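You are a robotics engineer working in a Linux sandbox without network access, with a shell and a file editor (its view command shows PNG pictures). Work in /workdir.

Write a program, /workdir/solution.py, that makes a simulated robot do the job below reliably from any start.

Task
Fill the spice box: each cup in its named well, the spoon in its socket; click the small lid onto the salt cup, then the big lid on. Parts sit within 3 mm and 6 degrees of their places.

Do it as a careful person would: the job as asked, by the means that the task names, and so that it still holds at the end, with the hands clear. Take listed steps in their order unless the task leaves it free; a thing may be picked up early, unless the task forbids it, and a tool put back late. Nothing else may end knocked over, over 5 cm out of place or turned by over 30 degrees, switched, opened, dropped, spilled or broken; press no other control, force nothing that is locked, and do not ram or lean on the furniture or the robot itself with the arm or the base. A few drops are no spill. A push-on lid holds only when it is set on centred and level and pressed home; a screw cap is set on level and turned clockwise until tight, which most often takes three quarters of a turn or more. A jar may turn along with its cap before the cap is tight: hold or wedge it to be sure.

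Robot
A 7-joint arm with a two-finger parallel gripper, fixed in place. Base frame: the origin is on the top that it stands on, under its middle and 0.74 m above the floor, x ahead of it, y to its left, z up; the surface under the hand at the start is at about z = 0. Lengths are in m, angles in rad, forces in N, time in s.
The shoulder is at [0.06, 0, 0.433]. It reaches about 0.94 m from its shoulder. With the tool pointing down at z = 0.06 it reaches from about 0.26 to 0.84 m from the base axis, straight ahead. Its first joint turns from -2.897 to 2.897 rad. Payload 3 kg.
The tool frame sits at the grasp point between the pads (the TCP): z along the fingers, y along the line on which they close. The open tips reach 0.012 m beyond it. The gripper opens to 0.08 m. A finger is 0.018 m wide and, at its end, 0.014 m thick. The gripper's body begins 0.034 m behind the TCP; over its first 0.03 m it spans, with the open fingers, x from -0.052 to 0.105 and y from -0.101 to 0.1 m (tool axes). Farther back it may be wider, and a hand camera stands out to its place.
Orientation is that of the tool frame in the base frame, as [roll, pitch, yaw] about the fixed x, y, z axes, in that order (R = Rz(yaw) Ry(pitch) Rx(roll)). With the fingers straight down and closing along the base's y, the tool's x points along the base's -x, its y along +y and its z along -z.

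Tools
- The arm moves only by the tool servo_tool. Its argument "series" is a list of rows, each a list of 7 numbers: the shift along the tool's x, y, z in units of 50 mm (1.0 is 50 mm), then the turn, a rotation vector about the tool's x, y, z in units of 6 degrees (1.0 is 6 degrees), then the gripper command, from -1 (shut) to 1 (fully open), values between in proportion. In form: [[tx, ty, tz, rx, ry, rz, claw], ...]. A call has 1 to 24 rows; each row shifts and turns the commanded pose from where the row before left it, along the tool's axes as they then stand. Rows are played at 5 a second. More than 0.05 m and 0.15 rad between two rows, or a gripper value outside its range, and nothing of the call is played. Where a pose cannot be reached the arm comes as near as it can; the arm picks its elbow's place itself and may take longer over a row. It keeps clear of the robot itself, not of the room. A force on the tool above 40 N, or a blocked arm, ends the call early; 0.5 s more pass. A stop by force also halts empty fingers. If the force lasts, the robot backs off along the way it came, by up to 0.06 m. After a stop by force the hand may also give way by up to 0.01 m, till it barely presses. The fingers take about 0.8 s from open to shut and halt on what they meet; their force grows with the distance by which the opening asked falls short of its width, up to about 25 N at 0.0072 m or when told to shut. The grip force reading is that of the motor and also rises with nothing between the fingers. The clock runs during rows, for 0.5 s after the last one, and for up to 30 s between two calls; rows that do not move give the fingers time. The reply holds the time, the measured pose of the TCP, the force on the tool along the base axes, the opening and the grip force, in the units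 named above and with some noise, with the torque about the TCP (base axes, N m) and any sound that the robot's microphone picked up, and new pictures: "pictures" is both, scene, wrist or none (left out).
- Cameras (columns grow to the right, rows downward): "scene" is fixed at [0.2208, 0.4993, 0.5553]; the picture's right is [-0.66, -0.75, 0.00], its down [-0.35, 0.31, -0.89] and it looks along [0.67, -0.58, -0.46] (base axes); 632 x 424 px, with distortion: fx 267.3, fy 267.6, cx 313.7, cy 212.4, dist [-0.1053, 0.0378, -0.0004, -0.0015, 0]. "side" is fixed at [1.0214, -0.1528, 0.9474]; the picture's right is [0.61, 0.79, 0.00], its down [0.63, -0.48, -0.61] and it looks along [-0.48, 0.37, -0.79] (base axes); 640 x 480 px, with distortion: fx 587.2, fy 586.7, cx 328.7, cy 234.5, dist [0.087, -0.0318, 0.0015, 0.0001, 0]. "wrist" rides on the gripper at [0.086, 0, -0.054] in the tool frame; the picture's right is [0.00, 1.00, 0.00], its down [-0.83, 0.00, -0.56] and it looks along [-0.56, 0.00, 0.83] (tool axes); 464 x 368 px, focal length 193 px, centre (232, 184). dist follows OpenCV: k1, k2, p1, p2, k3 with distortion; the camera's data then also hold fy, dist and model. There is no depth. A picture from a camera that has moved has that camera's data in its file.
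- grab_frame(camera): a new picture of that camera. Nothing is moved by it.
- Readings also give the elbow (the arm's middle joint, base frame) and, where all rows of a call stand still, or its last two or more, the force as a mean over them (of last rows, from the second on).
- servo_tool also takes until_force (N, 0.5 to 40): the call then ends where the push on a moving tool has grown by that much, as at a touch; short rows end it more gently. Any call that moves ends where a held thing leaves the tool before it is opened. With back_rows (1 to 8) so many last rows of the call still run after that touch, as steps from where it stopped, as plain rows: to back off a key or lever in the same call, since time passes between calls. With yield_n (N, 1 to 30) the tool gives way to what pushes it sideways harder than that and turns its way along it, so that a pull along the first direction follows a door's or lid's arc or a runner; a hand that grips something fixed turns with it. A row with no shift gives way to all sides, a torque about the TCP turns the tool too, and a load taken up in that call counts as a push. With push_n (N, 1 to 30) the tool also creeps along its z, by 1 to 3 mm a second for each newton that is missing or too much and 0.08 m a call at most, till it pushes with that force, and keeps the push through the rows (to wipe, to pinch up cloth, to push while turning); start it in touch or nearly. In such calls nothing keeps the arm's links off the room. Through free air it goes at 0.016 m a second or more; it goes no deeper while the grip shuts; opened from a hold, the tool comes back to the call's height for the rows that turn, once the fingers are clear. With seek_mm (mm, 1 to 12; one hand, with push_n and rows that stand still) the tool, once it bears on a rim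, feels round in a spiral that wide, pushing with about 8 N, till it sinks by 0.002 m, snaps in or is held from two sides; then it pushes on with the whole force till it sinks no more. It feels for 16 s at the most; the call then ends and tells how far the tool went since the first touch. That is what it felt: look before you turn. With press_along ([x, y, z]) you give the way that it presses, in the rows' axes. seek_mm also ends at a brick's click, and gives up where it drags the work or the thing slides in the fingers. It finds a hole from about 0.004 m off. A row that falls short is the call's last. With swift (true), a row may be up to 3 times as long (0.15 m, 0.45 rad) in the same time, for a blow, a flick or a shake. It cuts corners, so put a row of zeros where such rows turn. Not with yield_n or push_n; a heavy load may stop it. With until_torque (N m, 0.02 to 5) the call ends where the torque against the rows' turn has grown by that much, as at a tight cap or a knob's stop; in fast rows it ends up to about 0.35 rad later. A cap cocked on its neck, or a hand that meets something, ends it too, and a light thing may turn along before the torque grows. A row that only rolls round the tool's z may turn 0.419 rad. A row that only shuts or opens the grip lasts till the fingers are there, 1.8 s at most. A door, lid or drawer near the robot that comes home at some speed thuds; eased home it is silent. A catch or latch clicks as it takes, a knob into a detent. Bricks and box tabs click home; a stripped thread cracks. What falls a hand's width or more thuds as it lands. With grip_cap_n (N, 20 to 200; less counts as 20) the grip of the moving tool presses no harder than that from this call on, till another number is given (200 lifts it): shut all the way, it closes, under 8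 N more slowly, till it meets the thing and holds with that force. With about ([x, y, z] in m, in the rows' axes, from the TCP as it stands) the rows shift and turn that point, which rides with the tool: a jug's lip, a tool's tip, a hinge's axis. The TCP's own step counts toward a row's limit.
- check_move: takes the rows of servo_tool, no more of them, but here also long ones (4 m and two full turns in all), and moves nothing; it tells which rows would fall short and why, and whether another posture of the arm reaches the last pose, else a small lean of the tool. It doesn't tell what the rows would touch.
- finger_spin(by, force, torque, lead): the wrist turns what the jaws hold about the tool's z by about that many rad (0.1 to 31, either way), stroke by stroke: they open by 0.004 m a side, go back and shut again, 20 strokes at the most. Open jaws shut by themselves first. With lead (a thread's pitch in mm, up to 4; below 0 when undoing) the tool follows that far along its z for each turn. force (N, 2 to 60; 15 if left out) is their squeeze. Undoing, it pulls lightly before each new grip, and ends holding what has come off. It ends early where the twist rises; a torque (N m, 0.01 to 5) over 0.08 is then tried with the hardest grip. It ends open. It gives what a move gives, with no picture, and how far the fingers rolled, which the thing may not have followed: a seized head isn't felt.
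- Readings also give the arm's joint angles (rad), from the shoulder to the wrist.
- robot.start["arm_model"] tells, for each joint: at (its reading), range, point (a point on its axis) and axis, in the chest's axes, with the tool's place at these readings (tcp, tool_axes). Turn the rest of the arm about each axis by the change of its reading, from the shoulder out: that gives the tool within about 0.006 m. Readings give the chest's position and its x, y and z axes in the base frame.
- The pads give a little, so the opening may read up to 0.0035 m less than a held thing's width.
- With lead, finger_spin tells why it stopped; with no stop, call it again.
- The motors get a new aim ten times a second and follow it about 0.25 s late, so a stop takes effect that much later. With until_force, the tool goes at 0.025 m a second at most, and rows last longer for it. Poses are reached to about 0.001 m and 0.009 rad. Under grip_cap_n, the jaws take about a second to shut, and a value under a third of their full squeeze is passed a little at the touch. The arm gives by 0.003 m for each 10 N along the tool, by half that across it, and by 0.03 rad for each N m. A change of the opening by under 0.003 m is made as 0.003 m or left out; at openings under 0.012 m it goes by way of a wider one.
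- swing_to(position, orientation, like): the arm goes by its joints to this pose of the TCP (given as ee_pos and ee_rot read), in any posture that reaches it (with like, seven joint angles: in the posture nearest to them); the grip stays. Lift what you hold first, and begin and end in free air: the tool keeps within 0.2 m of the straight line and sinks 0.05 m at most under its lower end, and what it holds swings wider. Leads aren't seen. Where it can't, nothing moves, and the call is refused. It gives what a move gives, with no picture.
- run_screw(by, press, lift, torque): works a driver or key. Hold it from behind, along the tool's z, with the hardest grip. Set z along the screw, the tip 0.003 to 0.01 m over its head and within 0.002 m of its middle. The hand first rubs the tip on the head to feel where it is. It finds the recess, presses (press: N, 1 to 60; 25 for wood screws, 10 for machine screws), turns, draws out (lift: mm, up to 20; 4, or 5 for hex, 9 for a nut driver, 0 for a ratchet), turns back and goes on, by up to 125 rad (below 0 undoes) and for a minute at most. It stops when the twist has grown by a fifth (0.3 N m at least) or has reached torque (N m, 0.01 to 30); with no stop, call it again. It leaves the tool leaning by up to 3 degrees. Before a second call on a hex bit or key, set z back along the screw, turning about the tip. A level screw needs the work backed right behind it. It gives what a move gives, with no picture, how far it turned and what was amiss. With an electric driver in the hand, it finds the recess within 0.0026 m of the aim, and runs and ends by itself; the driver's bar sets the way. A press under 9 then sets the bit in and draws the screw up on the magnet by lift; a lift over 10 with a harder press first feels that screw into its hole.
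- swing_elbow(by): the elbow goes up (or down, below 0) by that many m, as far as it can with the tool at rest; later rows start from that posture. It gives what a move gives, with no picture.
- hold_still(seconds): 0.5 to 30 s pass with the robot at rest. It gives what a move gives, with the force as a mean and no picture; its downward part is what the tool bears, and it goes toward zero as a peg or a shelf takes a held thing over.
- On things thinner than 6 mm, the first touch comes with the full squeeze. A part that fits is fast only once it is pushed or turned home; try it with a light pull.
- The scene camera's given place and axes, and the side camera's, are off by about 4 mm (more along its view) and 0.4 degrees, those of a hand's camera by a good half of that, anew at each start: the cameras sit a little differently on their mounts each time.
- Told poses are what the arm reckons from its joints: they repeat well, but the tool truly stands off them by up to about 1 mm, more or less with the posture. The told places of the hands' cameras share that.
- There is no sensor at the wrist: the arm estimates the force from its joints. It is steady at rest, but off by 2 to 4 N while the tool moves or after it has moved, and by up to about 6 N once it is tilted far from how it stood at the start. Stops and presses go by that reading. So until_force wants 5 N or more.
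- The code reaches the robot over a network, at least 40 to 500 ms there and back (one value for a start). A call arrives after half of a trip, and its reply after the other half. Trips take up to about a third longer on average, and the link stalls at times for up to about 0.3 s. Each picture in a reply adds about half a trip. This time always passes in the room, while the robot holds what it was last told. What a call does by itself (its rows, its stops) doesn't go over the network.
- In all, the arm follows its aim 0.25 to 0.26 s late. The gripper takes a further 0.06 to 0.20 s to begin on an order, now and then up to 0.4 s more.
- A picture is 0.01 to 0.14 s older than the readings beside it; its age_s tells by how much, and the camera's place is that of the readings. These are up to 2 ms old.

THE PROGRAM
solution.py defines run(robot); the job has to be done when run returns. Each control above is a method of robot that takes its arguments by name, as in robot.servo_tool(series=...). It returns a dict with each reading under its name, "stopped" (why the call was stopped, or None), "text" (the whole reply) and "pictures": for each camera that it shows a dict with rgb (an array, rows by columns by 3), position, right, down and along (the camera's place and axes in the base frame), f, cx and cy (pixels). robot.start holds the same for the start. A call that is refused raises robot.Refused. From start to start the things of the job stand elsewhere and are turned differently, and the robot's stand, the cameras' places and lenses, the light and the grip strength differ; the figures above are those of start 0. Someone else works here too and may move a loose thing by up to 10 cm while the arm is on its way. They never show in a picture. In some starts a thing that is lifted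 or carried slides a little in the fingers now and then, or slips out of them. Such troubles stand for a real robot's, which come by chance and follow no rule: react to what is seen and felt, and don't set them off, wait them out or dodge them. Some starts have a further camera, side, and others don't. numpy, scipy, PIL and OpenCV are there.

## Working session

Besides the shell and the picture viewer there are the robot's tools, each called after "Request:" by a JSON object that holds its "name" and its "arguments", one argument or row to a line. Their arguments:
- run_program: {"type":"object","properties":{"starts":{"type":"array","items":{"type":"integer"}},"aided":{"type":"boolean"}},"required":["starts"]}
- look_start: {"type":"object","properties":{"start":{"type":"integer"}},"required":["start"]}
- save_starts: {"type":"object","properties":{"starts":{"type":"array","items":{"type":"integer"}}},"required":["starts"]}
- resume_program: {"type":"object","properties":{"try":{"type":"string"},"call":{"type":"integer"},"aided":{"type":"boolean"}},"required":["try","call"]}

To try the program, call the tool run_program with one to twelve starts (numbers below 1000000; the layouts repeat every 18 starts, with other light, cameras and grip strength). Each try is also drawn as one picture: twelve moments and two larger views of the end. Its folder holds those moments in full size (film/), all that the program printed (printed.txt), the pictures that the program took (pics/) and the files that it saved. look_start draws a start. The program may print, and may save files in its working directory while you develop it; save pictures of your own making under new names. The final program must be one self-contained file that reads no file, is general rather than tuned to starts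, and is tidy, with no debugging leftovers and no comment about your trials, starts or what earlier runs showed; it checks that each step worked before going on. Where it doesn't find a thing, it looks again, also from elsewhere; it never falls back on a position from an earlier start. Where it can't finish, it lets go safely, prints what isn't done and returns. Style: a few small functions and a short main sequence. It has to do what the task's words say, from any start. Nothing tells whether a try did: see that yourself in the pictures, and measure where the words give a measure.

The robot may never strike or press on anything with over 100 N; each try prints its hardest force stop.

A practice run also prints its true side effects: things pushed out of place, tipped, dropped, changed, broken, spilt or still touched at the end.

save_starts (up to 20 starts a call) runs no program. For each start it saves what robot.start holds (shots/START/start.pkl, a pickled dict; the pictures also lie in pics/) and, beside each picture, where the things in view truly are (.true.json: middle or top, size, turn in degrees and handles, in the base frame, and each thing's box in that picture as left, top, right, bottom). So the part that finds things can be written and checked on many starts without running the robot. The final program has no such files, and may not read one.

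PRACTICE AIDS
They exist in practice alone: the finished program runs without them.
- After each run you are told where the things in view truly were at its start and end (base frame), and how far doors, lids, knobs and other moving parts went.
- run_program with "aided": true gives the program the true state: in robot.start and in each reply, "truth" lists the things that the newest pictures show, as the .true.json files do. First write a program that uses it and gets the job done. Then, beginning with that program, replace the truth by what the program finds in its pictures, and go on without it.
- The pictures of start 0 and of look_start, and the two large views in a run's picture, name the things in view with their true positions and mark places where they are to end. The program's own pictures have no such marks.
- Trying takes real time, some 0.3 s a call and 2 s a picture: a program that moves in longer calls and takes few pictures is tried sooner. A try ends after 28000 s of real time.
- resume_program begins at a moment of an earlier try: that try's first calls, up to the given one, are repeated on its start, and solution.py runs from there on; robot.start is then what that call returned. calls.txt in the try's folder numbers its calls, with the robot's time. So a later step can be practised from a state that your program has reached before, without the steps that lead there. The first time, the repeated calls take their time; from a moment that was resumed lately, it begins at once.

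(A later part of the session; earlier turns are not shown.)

```bash
cd /workdir; wc -l dev/sol.py; sed -n 1,420p dev/sol.py
```

```text
1027 dev/sol.py
"""Fill the spice box: the cups, the spoon, the small lid, then the big lid.

The fixed cameras tell roughly where things are.  The hand camera is calibrated on the
box and then measures each part and its place just before they are handled.

A pose is (x, y, z, heading, tilt).  The hand camera looks along the heading, the fingers
close across it, and a positive tilt swings the fingertips towards it.
"""

from collections import namedtuple
from contextlib import suppress
from itertools import product

import cv2
import numpy as np
from scipy.ndimage import gaussian_filter1d, maximum_filter
from scipy.optimize import least_squares, linear_sum_assignment
from scipy.signal import fftconvolve
from scipy.spatial.transform import Rotation

DEG = np.pi / 180
UP = np.array([0.0, 0.0, 1.0, 0.0, 0.0])
UPRIGHT = UP[:3]
HEADINGS = np.arange(0, 360, 5) * DEG

# The robot.
SHOULDER = np.array([0.06, 0.0, 0.433])
STAND_MIDDLE, STAND_HALF, STAND_TOP = np.array([-0.0235, 0.0475]), np.array([0.1735, 0.1725]), 0.10
CAMERA, SIGHT = np.array([0.086, 0.0, -0.054]), np.array([-0.33, 0.0, 0.944])
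ROWS_ABOVE_FINGERS = 235
CARRY_Z, EASY_REACH = 0.125, 0.835

# Each thing is known by one ring, with its radius and its height z at the start.  A part is
# gripped at grip_z, reads as width between the fingers and sits higher by rise in its place.
Kind = namedtuple("Kind", "radius z top grip_z width opening release rise tilts knob", defaults=[None] * 7)
CUP = Kind(0.0262, 0.0475, 0.050, 0.045, 0.0535, 0.064, 0.059, 0.002, range(-70, 41, 5))
SPOON = Kind(0.012, 0.028, 0.061, 0.050, 0.0044, 0.030, 0.010, 0.002, range(-20, 11, 5))
SMALL_LID = Kind(0.0295, 0.014, 0.026, 0.028, 0.0146, 0.040, 0.030, 0.038, range(-15, 11, 5), (0.0069, 0.0, 0.012))
BIG_LID = Kind(0.106, 0.020, 0.030, 0.043, 0.031, 0.060, 0.050, 0.044, range(-45, 21, 5), (0.0151, 0.0065, 0.028))
BOX = Kind(0.1025, 0.0535, 0.054)
CUP_LENGTH, BAND = 0.041, (0.012, 0.0275)  # from the rim to the foot, and to the edges of the coloured band
WELL_ORBIT, LABEL_RADIUS, LABEL_Z = 0.0667, 0.0245, 0.0057
SOCKET_ORBIT, SOCKET_Z = 0.0857, 0.032
TRAY_FLOOR, TRAY_RIM = 0.004, 0.016

# Colours of the spices and their labels: log red/green, log green/blue, log brightness.
SPICES = {
    "salt": (0.03, 0.06, 4.95),
    "turmeric": (0.35, 1.00, 4.35),
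    "mustard": (0.07, 0.05, 3.80),
    "lentils": (0.56, 0.52, 4.40),
    "fennel": (-0.08, 0.47, 4.40),
    "chilli": (0.76, 0.13, 4.10),
    "cumin": (0.21, 0.26, 4.10),
}
COLOUR_SPREAD = np.array([0.08, 0.12, 0.35])
KNOB_COLOUR = (0.03, 0.05, 3.6)
KINDS = {**dict.fromkeys(SPICES, CUP), "spoon": SPOON, "small lid": SMALL_LID, "big lid": BIG_LID, "box": BOX}


class Stuck(Exception):
    """The job cannot go on."""


class Lost(Exception):
    """The part has got away, somewhere near the point given."""


# ---------------------------------------------------------------- geometry


def at(point, z):
    return np.array([point[0], point[1], z])


def polar(radius, angle):
    x, y = radius * np.cos(angle), radius * np.sin(angle)
    return np.stack([x, y, np.zeros_like(x)], -1)


def level(distance, angle):
    """A level shift of a pose."""
    return np.append(polar(distance, angle), [0.0, 0.0])


def circle(centre, radius, count=72):
    return centre + polar(radius, np.arange(count) * 2 * np.pi / count)


def apart(a, b):
    return np.linalg.norm(a[..., :2] - b[..., :2], axis=-1)


def unit(vectors):
    return vectors / np.linalg.norm(vectors, axis=-1, keepdims=True)


def bearing(point):
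    return np.arctan2(point[..., 1], point[..., 0] - SHOULDER[0])


def unwind(heading, point):
    """The same heading, counted within the last joint's range at that point."""
    lowest = bearing(point) - 135 * DEG
    return lowest + (heading - lowest) % (2 * np.pi)


def rotation(pose):
    return Rotation.from_euler("yz", np.stack([np.pi - pose[..., 4], pose[..., 3]], -1))


def reach_margin(poses):
    """How far the wrist's centre stays inside the arm's reach at each pose."""
    along = rotation(poses).apply([0, 0, 1])
    flange = poses[:, :3] - 0.207 * along
    out = polar(1.0, bearing(flange))
    out -= along * (out * along).sum(1, keepdims=True)
    wrist = flange - 0.088 * out / np.linalg.norm(out, axis=1, keepdims=True) - SHOULDER
    span = np.linalg.norm(wrist, axis=1)
    return np.min([span - 0.21, 0.715 - span, np.hypot(*wrist[:, :2].T) - 0.145], 0)


def from_stand(points):
    """The level vector from the robot's stand to each point."""
    offset = points[..., :2] - STAND_MIDDLE
    return offset - np.clip(offset, -STAND_HALF, STAND_HALF)


def off_stand(point, berth):
    """The nearest point or pose that is that far from the stand."""
    away, moved = from_stand(point), np.array(point)
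    moved[:2] += away * max(berth / np.linalg.norm(away) - 1, 0)
    return moved


def within_reach(pose, berth=0.0):
    """The nearest pose on the same bearing that the arm reaches with ease, that far from the stand."""
    poses = np.tile(pose, (140, 1))
    poses[:, :3] = at(SHOULDER, pose[2]) + polar(np.linspace(0.2, 0.895, 140), bearing(pose))
    poses = np.vstack([pose, poses])
    lack = np.maximum(0.02 - reach_margin(poses), berth - np.linalg.norm(from_stand(poses), axis=1))
    return poses[np.argmin(apart(poses, pose) + 10 * np.maximum(lack, 0))]


def hand_points(opening):
    """Points on the fingers, the palm and the camera, in the tool's axes."""
    blocks = [
        ((-0.009, 0.009, 3), (opening / 2, opening / 2 + 0.014, 2), (-0.006, 0.012, 2)),
        ((-0.010, 0.010, 2), (opening / 2, opening / 2 + 0.026, 2), (-0.025, -0.025, 1)),
        ((-0.033, 0.033, 4), (0.008, 0.102, 6), (-0.070, -0.034, 2)),
        ((-0.052, -0.052, 1), (0.0, 0.030, 3), (-0.070, -0.034, 2)),
        ((0.068, 0.105, 3), (0.0, 0.020, 2), (-0.036, -0.036, 1)),
    ]
    half = np.vstack([np.stack(np.meshgrid(*[np.linspace(*side) for side in block]), -1).reshape(-1, 3) for block in blocks])
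    return np.vstack([half, half * [1, -1, 1]])


def clearance(poses, opening, obstacles):
    """The hand's least distance, at each pose, from the robot and from upright tubes."""
    points = poses[:, None, :3] + hand_points(opening) @ rotation(poses).as_matrix().transpose(0, 2, 1)
    room = np.maximum(np.linalg.norm(from_stand(points), axis=-1), points[..., 2] - STAND_TOP) - 0.005
    for centre, inner, outer, top in [(SHOULDER, -1, 0.10, 1.0), *obstacles]:
        off = apart(points, centre)
        room = np.minimum(room, np.max([off - outer, inner - off, points[..., 2] - top], 0))
    return room.min(1)


def rate_poses(point, headings, tilts, opening, obstacles, lift, liked=0.3):
    """The costs and poses of all these headings and tilts at point; a cost is infinite where the hand cannot go.

    The liked heading is counted from the point's bearing.
    """
    poses = np.array([[*point, heading, tilt] for heading, tilt in product(unwind(headings, point), tilts)])
    room = clearance(poses, opening, obstacles)
    reach = np.minimum(reach_margin(poses), reach_margin(poses + lift * UP))
    twist = poses[:, 3] - bearing(point)
    costs = 400 * np.maximum(0.008 - room, 0) + 200 * np.maximum(0.025 - reach, 0) + 0.3 * abs(twist - liked) + 3 * abs(poses[:, 4])
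    costs[(room < 0.0005) | (reach < 0) | (abs(twist - 45 * DEG) > 148 * DEG)] = np.inf
    return costs, poses


def best_pose(*question):
    costs, poses = rate_poses(*question)
    return costs.min(), poses[costs.argmin()]


# ---------------------------------------------------------------- pictures


def edge_field(colours):
    """At each pixel, how surely an edge runs there (size) and twice its normal's angle (phase)."""
    colours = cv2.GaussianBlur(colours, (5, 5), 0.8)
    slope = np.nan_to_num(np.gradient(colours, axis=1) + 1j * np.gradient(colours, axis=0))
    return (slope**2).sum(-1) / ((abs(slope) ** 2).sum(-1) + 0.003)


def look_up(image, pixels, outside):
    grid = pixels.reshape(len(pixels), -1, 2).astype(np.float32)
    return cv2.remap(image, grid, None, cv2.INTER_LINEAR, borderValue=(outside,) * 3).reshape(*pixels.shape[:-1], -1)


def hues(colours):
    """Log colours in the terms of SPICES."""
    return colours @ [[1, 0, 1 / 3], [-1, 1, 1 / 3], [0, -1, 1 / 3]]


class View:
    """A picture with its camera; mount is the camera's true shift and turn from its told place."""

    def __init__(self, picture, mount=(0.0,) * 6, rows=None):
        self.picture, self.mount = picture, np.array(mount)
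        self.place = np.array(picture["position"])
        self.axes = np.column_stack([picture[key] for key in ("right", "down", "along")])
        self.image = np.log(picture["rgb"][:rows].astype(np.float32) + 6)

    def project(self, points):
        turn = Rotation.from_rotvec(self.mount[3:]).as_matrix()
        local = ((points - self.place) @ self.axes - self.mount[:3]) @ turn
        flat = np.clip(local[..., :2] / np.maximum(local[..., 2:], 1e-3), -3, 3)
        k1, k2, p1, p2, k3 = self.picture.get("dist", np.zeros(5))
        r2 = (flat**2).sum(-1, keepdims=True)
        flat = flat * (1 + r2 * (k1 + r2 * (k2 + r2 * k3)) + 2 * flat @ [[p2], [p1]]) + r2 * [p2, p1]
        focal = self.picture["f"]
        return flat * [focal, self.picture.get("fy", focal)] + [self.picture["cx"], self.picture["cy"]]

    def colours(self, points):
        """The log colours seen at these points, NaN where the picture does not show them."""
        return look_up(self.image, self.project(points), np.nan)

    def patch(self, centre, radii):
        """The hues on level circles about centre."""
        samples = hues(self.colours(np.vstack([circle(centre, r, 20) for r in radii])))
        samples = samples[~np.isnan(samples[:, 0])]
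        return samples if len(samples) > 10 * len(radii) else np.full((1, 3), np.nan)

    def plan(self, centre, half, step):
        """A level grid about centre and the log colours seen on it."""
        ticks = np.arange(-int(half / step), int(half / step) + 1) * step
        grid = centre + np.stack([*np.meshgrid(ticks, ticks), np.zeros((len(ticks),) * 2)], -1)
        return grid, self.colours(grid)

    def rings(self, centre, radius, reach):
        """Level rings of this radius within reach of centre, as (score, middle), the best first."""
        step = max(radius / 30, reach / 220)
        grid, colours = self.plan(centre, reach + radius, step)
        span = np.arange(-int(radius / step) - 3, int(radius / step) + 4)
        spokes = span + 1j * span[:, None]
        band = np.exp(-0.5 * (abs(spokes) - radius / step) ** 2)
        band /= band.sum()
        score = fftconvolve(edge_field(colours), band * np.exp(-2j * np.angle(spokes)), "same").real
        score /= np.maximum(fftconvolve(~np.isnan(colours[..., 0]), band, "same"), 0.7)
        peaks = (score == maximum_filter(score, 9)) & (score > 0.35) & (apart(grid, centre) < reach)
        return sorted(zip(score[peaks], grid[peaks]), key=lambda peak: -peak[0])

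    def hide(self, centre, radius):
        """Blank out a level disc."""
        corners = self.project(circle(centre, radius, 24)).round().astype(np.int32)
        cv2.fillConvexPoly(self.image, corners, (np.nan,) * 3)

    def follows_edges(self, arcs, blur):
        """For each arc of points, how well it runs along the picture's edges."""
        field = edge_field(self.image)
        field = cv2.GaussianBlur(np.dstack([field.real, field.imag]), (0, 0), blur)
        pixels = self.project(arcs)
        tangents = np.gradient(pixels, axis=-2) @ [1, 1j]
        return -(look_up(field, pixels, 0.0) @ [1, 1j] * np.exp(-2j * np.angle(tangents))).real.mean(-1)

    def trace(self, points, bright, reach):
        """Across a loop of points, the strongest bright line or else step from dark to light.

        Returns the loop's outward normals, the pixels found and how far each can be trusted.
        """
        loop = self.project(points)
        normals = (np.roll(loop, -1, 0) - np.roll(loop, 1, 0))[:, ::-1] * [-1, 1]
        normals /= np.linalg.norm(normals, axis=1, keepdims=True) + 1e-9
        steps = np.arange(-reach - 4, reach + 4.1, 0.25)
        profile = look_up(self.image, loop[:, None] + steps[:, None] * normals[:, None], np.nan)
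        if bright:
            response = -25 * gaussian_filter1d(profile.mean(-1), 5, order=2, truncate=3.2)
        else:
            blue = np.exp(profile[..., 2])
            response = 4 * gaussian_filter1d(blue / blue.mean(1, keepdims=True), 4, order=1)
        response, steps = np.nan_to_num(response[:, 16:-16]), steps[16:-16]
        shift = steps[response.argmax(1)]
        weights = np.clip(response.max(1) / 0.08, 0, 1) * (abs(shift) < reach)
        return normals, loop + shift[:, None] * normals, weights


def fit(outline, guess, spread, reaches=(5, 3, 2)):
    """Fit outline(values), a list of (view, loop of points, bright), to the pictures.

    Returns the values and the share of the outline in view that the pictures bear out.
    """
    guess, spread = np.array(guess, float), np.array(spread)
    change = np.zeros(len(guess))
    for reach in reaches:
        traces = [view.trace(points, bright, reach) for view, points, bright in outline(guess + change * spread)]
        normals, found, weights = (np.concatenate(part) for part in zip(*traces))

        def misses(change):
            loops = np.vstack([view.project(points) for view, points, _ in outline(guess + change * spread)])
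            return ((loops - found) * normals).sum(1)

        def residuals(change):
            miss = misses(change) / (0.25 * reach)
            return np.append(weights * miss / (1 + miss**2) ** 0.4, change)

        change = least_squares(residuals, change).x
    values = guess + change * spread
    in_view = np.concatenate([~np.isnan(view.colours(points)[:, 0]) for view, points, _ in outline(values)])
    return values, np.mean(weights * (abs(misses(change)) < 1)) / max(in_view.mean(), 0.25)


def part_outline(view, kind, centre, axis):
    """A cup's bright rim, or the silhouette of a lid's dark knob."""
    side = unit(np.cross([0, 1, 0], axis))
    frame = np.array([side, np.cross(unit(axis), side), unit(axis)])
    if kind is CUP:
        return view, centre + circle(0.0, kind.radius) @ frame, True
    radius, foot, top = kind.knob
    points = circle(0.0, radius, 48) @ frame
    return view, centre + points + np.outer(np.where(points @ (centre - view.place) > 0, top, foot), frame[2]), False


def fit_part(view, kind, guess, spread):
    return fit(lambda centre: [part_outline(view, kind, centre, UPRIGHT)], guess, spread)


def fit_stray(views, kind, centre, axis):
    """The middle and axis of a part that leans a little at most, more exactly."""
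    spread = np.repeat([0.005, 0.15 if kind is CUP else 0.001], 3)
    values, _ = fit(lambda v: [part_outline(view, kind, v[:3], v[3:]) for view in views], [*centre, *axis], spread)
    return values[:3], unit(values[3:])


def spice_misfit(view, centre):
    """How unlike each spice the colour about centre is."""
    colour = np.median(view.patch(centre, (0.005, 0.011, 0.016)), 0)
    misfit = np.linalg.norm((colour - list(SPICES.values())) / COLOUR_SPREAD, axis=1)
    return dict(zip(SPICES, np.fmin(misfit, 5.0)))


def has_knob(view, centre, face, height):
    """Whether a dark knob stands on the middle of a face with these radii."""
    knob = view.patch(centre + [0, 0, height], (0.002, 0.004))
    return np.median(view.patch(centre, face)[:, 2]) - np.median(knob[:, 2]) > 0.55


def has_brass(view, centre):
    return np.percentile(view.patch(at(centre, 0.048), (0.001, 0.003))[:, 1], 70) > 0.6


def looks_like(view, name, centre, score):
    """Whether the ring at centre belongs to the named thing."""
    kind = KINDS[name]
    if kind is CUP:
        misfit = spice_misfit(view, centre)
        plain = not has_knob(view, centre, (0.014, 0.019), 0.0)
        return score > 0.5 and plain and misfit[name] == min(misfit.values()) < 4
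    face = kind.radius * np.array([0.55, 0.7, 0.85])
    samples = view.patch(centre, face)
    red, yellow, _ = np.median(samples, 0)
    if kind is SPOON:
        return 0.1 < red < 0.6 and -0.05 < yellow < 0.5 and has_brass(view, centre)
    grey = abs(red - 0.06) < 0.22 and abs(yellow - 0.1) < 0.25
    if kind is BOX:
        samples = view.patch(centre, (0.035, 0.05, 0.065, 0.08))
        return grey and np.percentile(samples[:, 0] + samples[:, 1], 93) > 0.45 and samples[:, 2].std() > 0.25
    return score > 0.5 and grey and has_knob(view, centre, face, 0.2 * kind.radius) and samples[:, 2].std() < 0.4


def stray_scores(view, name, guesses, blur):
    """How well the view bears out each guess at a part: the middle of its ring, then its axis."""
    kind, centres, axes = KINDS[name], guesses[:, None, :3], guesses[:, None, 3:]
    sight = unit(view.place - centres)
    facing, side = (sight * axes).sum(-1), unit(np.cross(axes, sight))
    frame = np.concatenate([np.cross(side, axes), side, axes], 1)

    def misfit(marks, colour):
        misfits = (hues(view.colours(centres + marks @ frame)) - colour) / COLOUR_SPREAD * [1, 1, 0.5]
        return np.sort(np.fmin(np.linalg.norm(misfits, axis=-1), 6))[:, :2].mean(1, keepdims=True)

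    arc = polar(1.0, np.linspace(-1.25, 1.25, 6))
    if kind is CUP:
        ring = kind.radius * arc
        arcs = [ring, -ring, ring - CUP_LENGTH * UPRIGHT, -ring - CUP_LENGTH * UPRIGHT, *(ring - depth * UPRIGHT for depth in BAND)]
        arcs += [np.linspace([0.003, y, -0.004], [0.003, y, -0.037], 6) for y in (-0.027, 0.027)]
        flank = np.clip(2.5 * np.sqrt(1 - facing**2) - 0.5, 0, 1)
        up, down = np.maximum(flank, facing > 0), np.maximum(flank, facing < 0)
        weights = np.hstack([up, facing > 0, down, facing < 0, flank, flank, flank, flank])
        band = misfit(ring[1:5] - np.mean(BAND) * UPRIGHT, SPICES[name])
        spice = np.where(facing > 0, misfit(-0.4 * ring[1:5] - 0.006 * UPRIGHT, SPICES[name]), 4)
        colour = band + (spice - band) * facing**2
    else:
        arcs, weights = [kind.radius * arc, -kind.radius * arc, kind.knob[2] * UPRIGHT - kind.knob[0] * arc], np.ones((1, 3))
        colour = misfit(np.outer([0.5, 0.9], kind.knob[2] * UPRIGHT), KNOB_COLOUR)
    edges = view.follows_edges(centres[:, None] + np.array(arcs) @ frame[:, None], blur)
    return (edges * weights).sum(1) / (weights.sum(1) + 0.5) * (1 - colour[:, 0] / 10)


def locate_stray(views, name, near, reach, taken):
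    """The score, middle and axis of a fallen part within reach of near, away from the taken points."""
    random, kind = np.random.default_rng(0), KINDS[name]
    half = (CUP_LENGTH if kind is CUP else kind.z - 0.004) / 2

    def underside(axes):
        return kind.radius * np.hypot(axes[:, 0], axes[:, 1]) + half * abs(axes[:, 2])

    def rate(guesses, blur):
        middles, axes = guesses[:, :3], unit(guesses[:, 3:])
        free = (np.linalg.norm(middles[:, None] - taken, axis=-1) > 0.04).all(1) & (middles[:, 2] > underside(axes) - 0.002)
        rings = np.hstack([middles + half * axes, axes])
        return free * np.mean([stray_scores(view, name, rings, blur * np.sqrt(kind.radius / CUP.radius)) for view in views], 0)

    best, count = [], 30000
    for share in np.arange(14) / 14:
        leans = (share + random.random(count) / 14) ** 1.2 * (np.pi if kind is CUP else 0.7)
        axes = polar(np.sin(leans), random.uniform(0, 2 * np.pi, count)) + np.outer(np.cos(leans), UPRIGHT)
        spots = near[:2] + random.uniform(-reach, reach, (count, 2))
        guesses = np.column_stack([spots, underside(axes) + 0.06 * random.random(count) ** 3, axes])
```

```bash
cd /workdir; sed -n 420,800p dev/sol.py
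```

```text
        guesses = np.column_stack([spots, underside(axes) + 0.06 * random.random(count) ** 3, axes])
        best.append(guesses[np.argsort(rate(guesses, 1.2 + 13 * reach))[-30:]])
    best = np.vstack(best)
    for size in 0.8 ** np.arange(10):
        guesses = best[:, None] + size * random.uniform(-1, 1, (len(best), 50, 6)) * np.repeat([0.006, 0.007 / kind.radius], 3)
        guesses[:, 0] = best
        scores = rate(guesses.reshape(-1, 6), 0.6 + size).reshape(-1, 50)
        best = guesses[np.arange(len(best)), scores.argmax(1)]
    middle, axis = best[scores.max(1).argmax()].reshape(2, 3)
    return scores.max(), middle + half * unit(axis), unit(axis)


def spoon_bowl(view, holder):
    """The middle and direction of the brass bowl over the holder, seen from above."""
    grid, colours = view.plan(at(holder, 0.048), 0.016, 0.0004)
    brass = grid[colours[..., 1] - colours[..., 2] > 0.55][:, :2]
    if len(brass) < 100:
        raise Stuck("the spoon's bowl is not to be seen")
    x, y = np.linalg.eigh(np.cov(brass.T))[1][:, 1]
    return at(brass.mean(0), SPOON.z), np.arctan2(y, x)


# ---------------------------------------------------------------- the arm


class Arm:
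    """Turns poses into servo rows and keeps track of the commanded pose."""

    def __init__(self, robot):
        self.robot, self.reply = robot, robot.start
        self.mount = np.zeros(6)
        self.claw = 1.0
        self.load = None  # the kind of part in the fingers
        self.clicked = False
        self.take_measured()

    def measured(self):
        return np.array(self.reply["ee_pos"]), Rotation.from_euler("xyz", self.reply["ee_rot"])

    def take_measured(self):
        point, self.turn = self.measured()
        _, across, along = self.turn.as_matrix().T
        heading = unwind(np.arctan2(-across[0], across[1]), point)
        self.pose = np.array([*point, heading, np.arctan2(along @ polar(1.0, heading), -along[2])])

    def rows_to(self, pose, step):
        shift, spin = pose[:3] - self.pose[:3], (self.turn.inv() * rotation(pose)).as_rotvec()
        count = int(max(np.linalg.norm(shift) / step, np.linalg.norm(spin) / 0.14)) + 1
        turns = self.turn * Rotation.from_rotvec(np.outer(np.arange(count), spin / count))
        self.pose, self.turn = pose, rotation(pose)
        return [[*row, *spin / count / (6 * DEG), self.claw] for row in turns.inv().apply(shift) / count / 0.05]

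    def move(self, *poses, step=0.035, **options):
        """Go through the poses in straight lines; True unless the move was stopped."""
        start = self.pose[:3]
        rows = np.vstack([self.rows_to(pose, step) for pose in poses]).tolist()
        for first in range(0, len(rows), 24):
            self.reply = self.robot.servo_tool(series=rows[first : first + 24], **options)
            self.clicked |= "snap" in str(self.reply.get("heard"))
            if self.load and not self.holds(self.load):
                self.load = None
                self.take_measured()
                self.rise()
                self.grip(0.06)
                raise Lost(self.pose[:3])
            if self.reply["stopped"]:
                break
        else:
            return True
        if "row's line" in self.reply["stopped"]:
            line = self.pose[:3] - start
            self.pose = np.array([*start + line * (line @ (self.measured()[0] - start)) / (line @ line), *self.pose[3:]])
        else:
            self.take_measured()
        return False

    def arrive(self, goal):
        """Rise, swing round the base at a height and radius that are free, and go to goal; True if the tool gets there."""
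        berth = self.load.radius + 0.015 if self.load else 0.0
        start, end = (within_reach(pose + max(CARRY_Z - pose[2], 0) * UP) for pose in (self.pose, goal))
        ends = np.array([[apart(pose, SHOULDER), bearing(pose), *pose[2:]] for pose in (start, end)])
        count = int(max(np.linalg.norm(end[:3] - start[:3]) / 0.03, np.linalg.norm(end[3:] - start[3:]) / 0.12)) + 2
        arc = [np.array([*at(SHOULDER, z) + polar(r, angle), *rest]) for r, angle, z, *rest in np.linspace(*ends, count)]
        for way in (arc, [], []):
            self.move(*(within_reach(pose, berth) for pose in way), goal)
            point, turn = self.measured()
            if np.linalg.norm(point - goal[:3]) < 0.003 and (turn.inv() * rotation(goal)).magnitude() < 0.02:
                return True
            self.take_measured()
        return False

    def straighten(self):
        """Swing the elbow and the wrist of the empty arm back into line, high over the table."""
        ahead = bearing(self.pose)
        pose = np.array([*at(SHOULDER, 0.25) + polar(0.45, ahead), ahead, 0.0])
        self.arrive(pose)
        with suppress(self.robot.Refused):
            like = [ahead, 0.2, 0.0, 2.3, 0.0, 0.6, 0.0]
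            self.reply = self.robot.swing_to(position=pose[:3].tolist(), orientation=rotation(pose).as_euler("xyz").tolist(), like=like)
            self.take_measured()

    def twisted(self):
        _, _, elbow, _, wrist, _, _ = self.reply["joint angles"]
        return abs(elbow) > 1.2 or abs(wrist) > 1.6

    def travel(self, goal):
        """Go to goal through free air, if need be from a straightened posture."""
        if self.arrive(goal):
            return
        if not self.load:
            self.straighten()
        if self.load or not self.arrive(goal):
            raise Stuck("the arm does not get to its pose")

    def probe(self, goal, force):
        """Feel the way to goal; True if something was touched first."""
        return not self.move(goal, step=0.005, until_force=force)

    def rise(self):
        self.move(self.pose + max(0.09 - self.pose[2], 0.03) * UP, step=0.02)

    def grip(self, opening):
        self.load, self.claw = None, opening / 0.04 - 1
        self.move(self.pose)

    def holds(self, kind):
        return abs(self.reply["finger_gap"] - kind.width) < 0.0025 and self.reply["grip_force"] > 8

    def look_at(self, point, heading, tilt, distance):
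        """A hand picture of point from that far."""
        pose = np.array([*point, heading, tilt])
        pose[:3] -= rotation(pose).apply(CAMERA + distance * SIGHT)
        pose = within_reach(pose + max(CARRY_Z - pose[2], 0) * UP)
        pose[3] = np.clip(unwind(heading, point), bearing(pose) - 105 * DEG, bearing(pose) + 195 * DEG)
        self.travel(pose)
        return self.look()

    def look(self):
        self.move(self.pose, pictures="wrist")
        return View(self.reply["pictures"]["wrist"], self.mount, ROWS_ABOVE_FINGERS)

    def fixed_views(self):
        names = [name for name in self.robot.start["pictures"] if name != "wrist"]
        return [View(self.robot.grab_frame(camera=name)["pictures"][name]) for name in names]


# ---------------------------------------------------------------- the job


class Job:
    def __init__(self, robot):
        self.arm = Arm(robot)
        self.where = {}  # the middle of each thing's ring, as last seen
        self.box_yaw = self.spoon_yaw = 0.0
        self.angles = {}  # of the wells and the socket, about the box's middle
        self.placed = []
        self.lost = {}  # for each part that has got away, about where
        self.vacant = []  # spots that parts were taken from, each with the part's kind
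        self.rest = None  # the pose at which the held part can be put back
        self.misses = 0  # grips that have failed in a row

    # ------------------------------------------------------------ finding

    def spot(self, view, name, near, reach):
        """Note the thing's place if the view shows it within reach of near."""
        kind = KINDS[name]
        for score, centre in view.rings(at(near, self.where.get(name, [0, 0, kind.z])[2]), kind.radius, reach):
            in_box = kind is not BOX and apart(centre, self.where.get("box", SHOULDER)) < BOX.radius
            if not in_box and 0.12 < apart(centre, SHOULDER) < 0.95 and looks_like(view, name, centre, score):
                self.where[name] = centre
                return True
        return False

    def search(self, name, near):
        """Look for a thing from high up, from several places and with every camera."""
        for swing, turn in ((0, 0), (0, 170), (0.45, 80), (-0.45, 10), (-0.2, -80)):
            point = at(SHOULDER, 0.03) + polar(apart(near, SHOULDER), bearing(near) + swing)
            view = self.arm.look_at(point, bearing(point) + turn * DEG, 0.0, 0.3)
            if self.spot(view, name, point, 0.3):
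                return
            if KINDS[name] is not SPOON and any(self.spot(v, name, near, 0.6) for v in self.arm.fixed_views()):
                return
        raise Stuck(f"the {name} is nowhere to be seen")

    def find(self, name, heading, tilt):
        """A close view of the thing, following it if it has been moved."""
        distance = {SPOON: 0.15, BOX: 0.22, BIG_LID: 0.24}.get(KINDS[name], 0.17)
        for _ in range(5):
            last = self.where[name]
            view = self.arm.look_at(last, heading, tilt, distance)
            if not (self.spot(view, name, last, 0.02) or self.spot(view, name, last, 0.13)):
                self.search(name, last)
            elif apart(self.where[name], last) < 0.012:
                return view
        raise Stuck(f"the {name} cannot be made out")

    def locate(self, name, near):
        """The middle of the ring and the axis of a part that has got away near this point."""
        kind = KINDS[name]
        others = [(centre, radius) for centre, _, radius, _ in self.obstacles(name) if radius < 0.04]
        taken = np.array([SHOULDER, *(centre - 0.02 * UPRIGHT for centre, _ in others if kind is CUP)])
        for centre in (near, *circle(near, 0.16, 6)):
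            for reach, distance in ((0.1, 0.26), (0.018, 0.16 + kind.radius)):
                views = [self.arm.look_at(at(centre, 0.04), bearing(centre) + turn * DEG, 0.0, distance) for turn in (-85, 0, 95, 180)]
                for view, (other, radius) in product(views, others):
                    view.hide(other, radius)
                score, ring, axis = locate_stray(views, name, centre, reach, taken)
                centre = ring - 0.02 * axis
            if score > 0.25:
                return fit_stray(views, kind, ring, axis) if axis[2] > 0.97 else (ring, axis)
        raise Stuck(f"the {name} has fallen out of sight")

    def place_of(self, name, box=None):
        """The middle of the part's ring when it sits in its place."""
        x, y, yaw = (*self.where["box"][:2], self.box_yaw) if box is None else box
        kind = KINDS[name]
        orbit = 0.0 if name not in self.angles else SOCKET_ORBIT if kind is SPOON else WELL_ORBIT
        return np.array([x, y, kind.z + kind.rise]) + polar(orbit, yaw + self.angles.get(name, 0.0))

    def box_outline(self, view, box, label_radius=LABEL_RADIUS):
        """The box's rim, the rims of the cups in it and the coloured labels that still show."""
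        loops = [(view, circle(at(box, BOX.z), BOX.radius, 120), True)]
        for name in SPICES:
            centre = self.place_of(name, box)
            if name in self.placed:
                loops.append((view, circle(centre, CUP.radius, 12), True))
            elif name != "salt":
                loops.append((view, circle(at(centre, LABEL_Z), label_radius, 30), False))
        return loops

    def well_misfits(self, view, z):
        """For each spice, how unlike it the colour is at every 2 degrees round the box."""
        misfits = [spice_misfit(view, point) for point in circle(at(self.where["box"], z), WELL_ORBIT, 180)]
        return {name: np.array([misfit[name] for misfit in misfits]) for name in SPICES if name != "salt"}

    def read_labels(self, view):
        """Tell the wells apart by their labels, and find the dark socket between two of them."""
        misfits = self.well_misfits(view, LABEL_Z)
        table = np.array(list(misfits.values()))
        phase = gaussian_filter1d(table.min(0).reshape(6, 30).sum(0), 3, mode="wrap").argmin()
        self.box_yaw = phase * 2 * DEG
        self.angles = dict(zip(misfits, linear_sum_assignment(table[:, phase::30])[1] * 60 * DEG))

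    def find_socket(self, views):
        def brightness(angle):
            point = at(self.where["box"], SOCKET_Z - 0.002) + polar(SOCKET_ORBIT, self.box_yaw + angle)
            return np.nanmean([np.median(view.patch(point, (0.002, 0.004))[:, 2]) for view in views])

        self.angles["spoon"] = min(np.arange(30, 360, 60) * DEG, key=brightness)

    def calibrate(self, views, least):
        """Fit the hand camera's mount and the box's pose to views from all sides; True if they agree that well."""

        def outline(values, rims=True):
            for view in views:
                view.mount = values[4:]
            loops = [loop for view in views for loop in self.box_outline(view, values[:3], values[3])]
            return [loop for loop in loops if rims or not loop[2]]

        values = [*self.where["box"][:2], self.box_yaw, LABEL_RADIUS, *self.arm.mount]
        spread = [0.01, 0.01, 0.1, 0.0003, 0.004, 0.004, 0.008, 0.005, 0.005, 0.005]
        values, _ = fit(lambda values: outline(values, rims=False), values, spread, (14, 8, 4))
        values, support = fit(outline, values, spread, (4, 3, 2))
        if support > least:
            self.where["box"], self.box_yaw, self.arm.mount = at(values, BOX.z), values[2], values[4:]
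        return support > least

    def study_box(self, least):
        """Go round the box to read its labels and to calibrate; False if it did not stay put meanwhile."""
        ahead = bearing(self.where["box"])
        views = [self.find("box", ahead - 85 * DEG, 0.0)]
        self.read_labels(views[0])
        for turn, distance in ((-85, 0.14), (0, 0.22), (95, 0.22), (95, 0.14), (180, 0.22)):
            views.append(self.arm.look_at(self.where["box"], ahead + turn * DEG, 0.0, distance))
        agreed = self.calibrate(views, least)
        if agreed:
            self.find_socket(views)
        return agreed

    def refit_box(self, view):
        """Update the box's pose if the view shows it about where it was; True if so."""
        guess = [*self.where["box"][:2], self.box_yaw]
        values, support = fit(lambda box: self.box_outline(view, box), guess, [0.003, 0.003, 0.03])
        if support > 0.5:
            self.where["box"], self.box_yaw = at(values, BOX.z), values[2]
        return support > 0.5

    def measure_box(self, heading, tilt):
        """Update the box's pose from a full view, following it if it has been moved or turned."""
        last = self.where["box"]
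        view = self.find("box", heading, tilt)
        if apart(self.where["box"], last) > 0.006:
            labels, cups = self.well_misfits(view, LABEL_Z), self.well_misfits(view, CUP.z)
            shifted = [np.roll((cups if name in self.placed else labels)[name], -round(self.angles[name] / (2 * DEG))) for name in labels]
            self.box_yaw = gaussian_filter1d(sum(shifted), 3, mode="wrap").argmin() * 2 * DEG
        self.refit_box(view)

    def survey(self):
        """Find every thing, read the labels and calibrate the hand camera."""
        views = self.arm.fixed_views()
        for name in ("box", "big lid", *SPICES):
            any(self.spot(view, name, self.where.get("box", SHOULDER), 0.9 if KINDS[name] is not CUP else 0.65) for view in views)
        if "box" not in self.where:
            self.search("box", self.arm.pose)
        if not any(self.study_box(least) for least in (0.8, 0.8, 0.7, 0.5)):
            raise Stuck("the box does not fit its pictures")
        cups = [self.where[name] for name in SPICES if name in self.where]
        tray = np.median(cups, 0) if cups else self.where["box"]
        view = self.arm.look_at(tray, bearing(tray) + 10 * DEG, 0.0, 0.32)
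        for name in (*SPICES, "small lid", "spoon"):
            if not self.spot(view, name, tray, 0.3):
                self.search(name, tray)
        if "big lid" not in self.where:
            self.search("big lid", self.where["box"])

    # ------------------------------------------------------------ planning

    def obstacles(self, name, also_placed=()):
        """The tray, the box and the other parts as upright tubes: middle, inner and outer radius, top."""
        tubes = [(SHOULDER, -1, 2.0, TRAY_RIM if name in SPICES else TRAY_FLOOR)]
        tubes.append((self.where["box"], BOX.radius - 0.001, BOX.radius + 0.002, BOX.top))
        for other, kind in KINDS.items():
            if other not in (name, "box"):
                centre = self.place_of(other) if other in (*self.placed, *also_placed) else self.where[other]
                tubes.append((centre, -1, kind.radius + 0.001, kind.top + centre[2] - kind.z))
        return tubes

    def plan(self, name, goal):
        """The cost, grasp pose and release pose that bring the standing part's ring to goal."""
        kind, obstacles = KINDS[name], self.obstacles(name)
        from_headings = to_headings = self.box_yaw + HEADINGS
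        if kind is SPOON:
            from_headings = self.spoon_yaw + np.array([0, np.pi])
            to_headings = self.box_yaw + self.angles[name] + np.array([-0.5, 0.5]) * np.pi
        plans = []
        for tilt in np.array(kind.tilts) * DEG:
            above = (kind.grip_z - kind.z + 0.006 * abs(tilt)) * UPRIGHT
            put_cost, release = best_pose(goal + above, to_headings, [tilt], kind.width, obstacles, 0.04)
            twist = release[3] - bearing(release)
            pick_cost, grasp = best_pose(self.where[name] + above, from_headings, [tilt], kind.opening, obstacles, 0.012, twist)
            plans.append((pick_cost + put_cost, grasp, release))
        return min(plans, key=lambda plan: plan[0])

    def goal_of(self, name):
        """Where the part's ring is let go; the spoon slides down the last of its socket by itself."""
        return self.place_of(name) + [0, 0, 0.015 * (name == "spoon")]

    def can_wait(self, name):
        """Whether the hand still gets to the cup's well once all the others are filled."""
        obstacles, tilts = self.obstacles(name, SPICES), np.arange(-20, 11, 5) * DEG
        return best_pose(self.place_of(name), self.box_yaw + HEADINGS, tilts, CUP.width, obstacles, 0.04)[0] < np.inf

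    def urgency(self, name):
        """Fallen cups come first and those that cannot wait, then the easiest and nearest, which clear the way."""
        if name in self.lost or name not in SPICES:
            return np.inf
        effort = min(self.plan(name, self.goal_of(name))[0], 10) + 20 * apart(self.where[name], self.where["box"])
        return 10 * (not self.can_wait(name)) - effort

    def free_spots(self, name):
        """The spots that parts like this were taken from and that nothing else has come near."""
        others = np.array([centre for centre, *_ in self.obstacles(name)])
        return [spot for spot, kind in self.vacant if kind is KINDS[name] and apart(others, spot).min() > kind.radius + 0.04]

    def plan_righting(self, name, axis, shift, spot):
        """The cost, grasp pose, release pose, spot and slant left for a grip that far along the axis from the ring.

        A cup rocks upright from a small slant by itself; an upturned one is laid on its side first.
        """
        kind, obstacles, tilts = KINDS[name], self.obstacles(name), np.array(KINDS[name].tilts) * DEG
        picks, grasps = rate_poses(self.where[name] + shift * axis + 0.005 * UPRIGHT, HEADINGS, tilts, kind.opening, obstacles, 0.012)
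        puts, releases = rate_poses(at(spot, max(kind.z + shift + 0.005, 0.033)), HEADINGS, tilts, kind.width, obstacles, 0.04)
        skews = abs(polar(1.0, grasps[:, 3] + np.pi / 2) @ axis)
        in_hand = grasps[:, 4] + np.arctan2(polar(1.0, grasps[:, 3]) @ axis, axis[2])
        clears_palm = (shift + CUP_LENGTH / 2) * np.cos(in_hand) > -0.002
        picks += np.where((skews < 0.3) & clears_palm, 15 * skews + 100 * max(-shift * axis[2], 0), np.inf)
        slants = np.arccos(np.cos(in_hand[:, None] - releases[:, 4])) / DEG
        costs = picks[:, None] + puts + np.interp(slants, [0, 25, 37, 40, 115, 120], [0, 1.5, 5, 25, 28, 50])
        pick, put = np.unravel_index(costs.argmin(), costs.shape)
        return costs.min() + 5 * abs(apart(spot, SHOULDER) - 0.5), grasps[pick], releases[put], spot, slants[pick, put]
```

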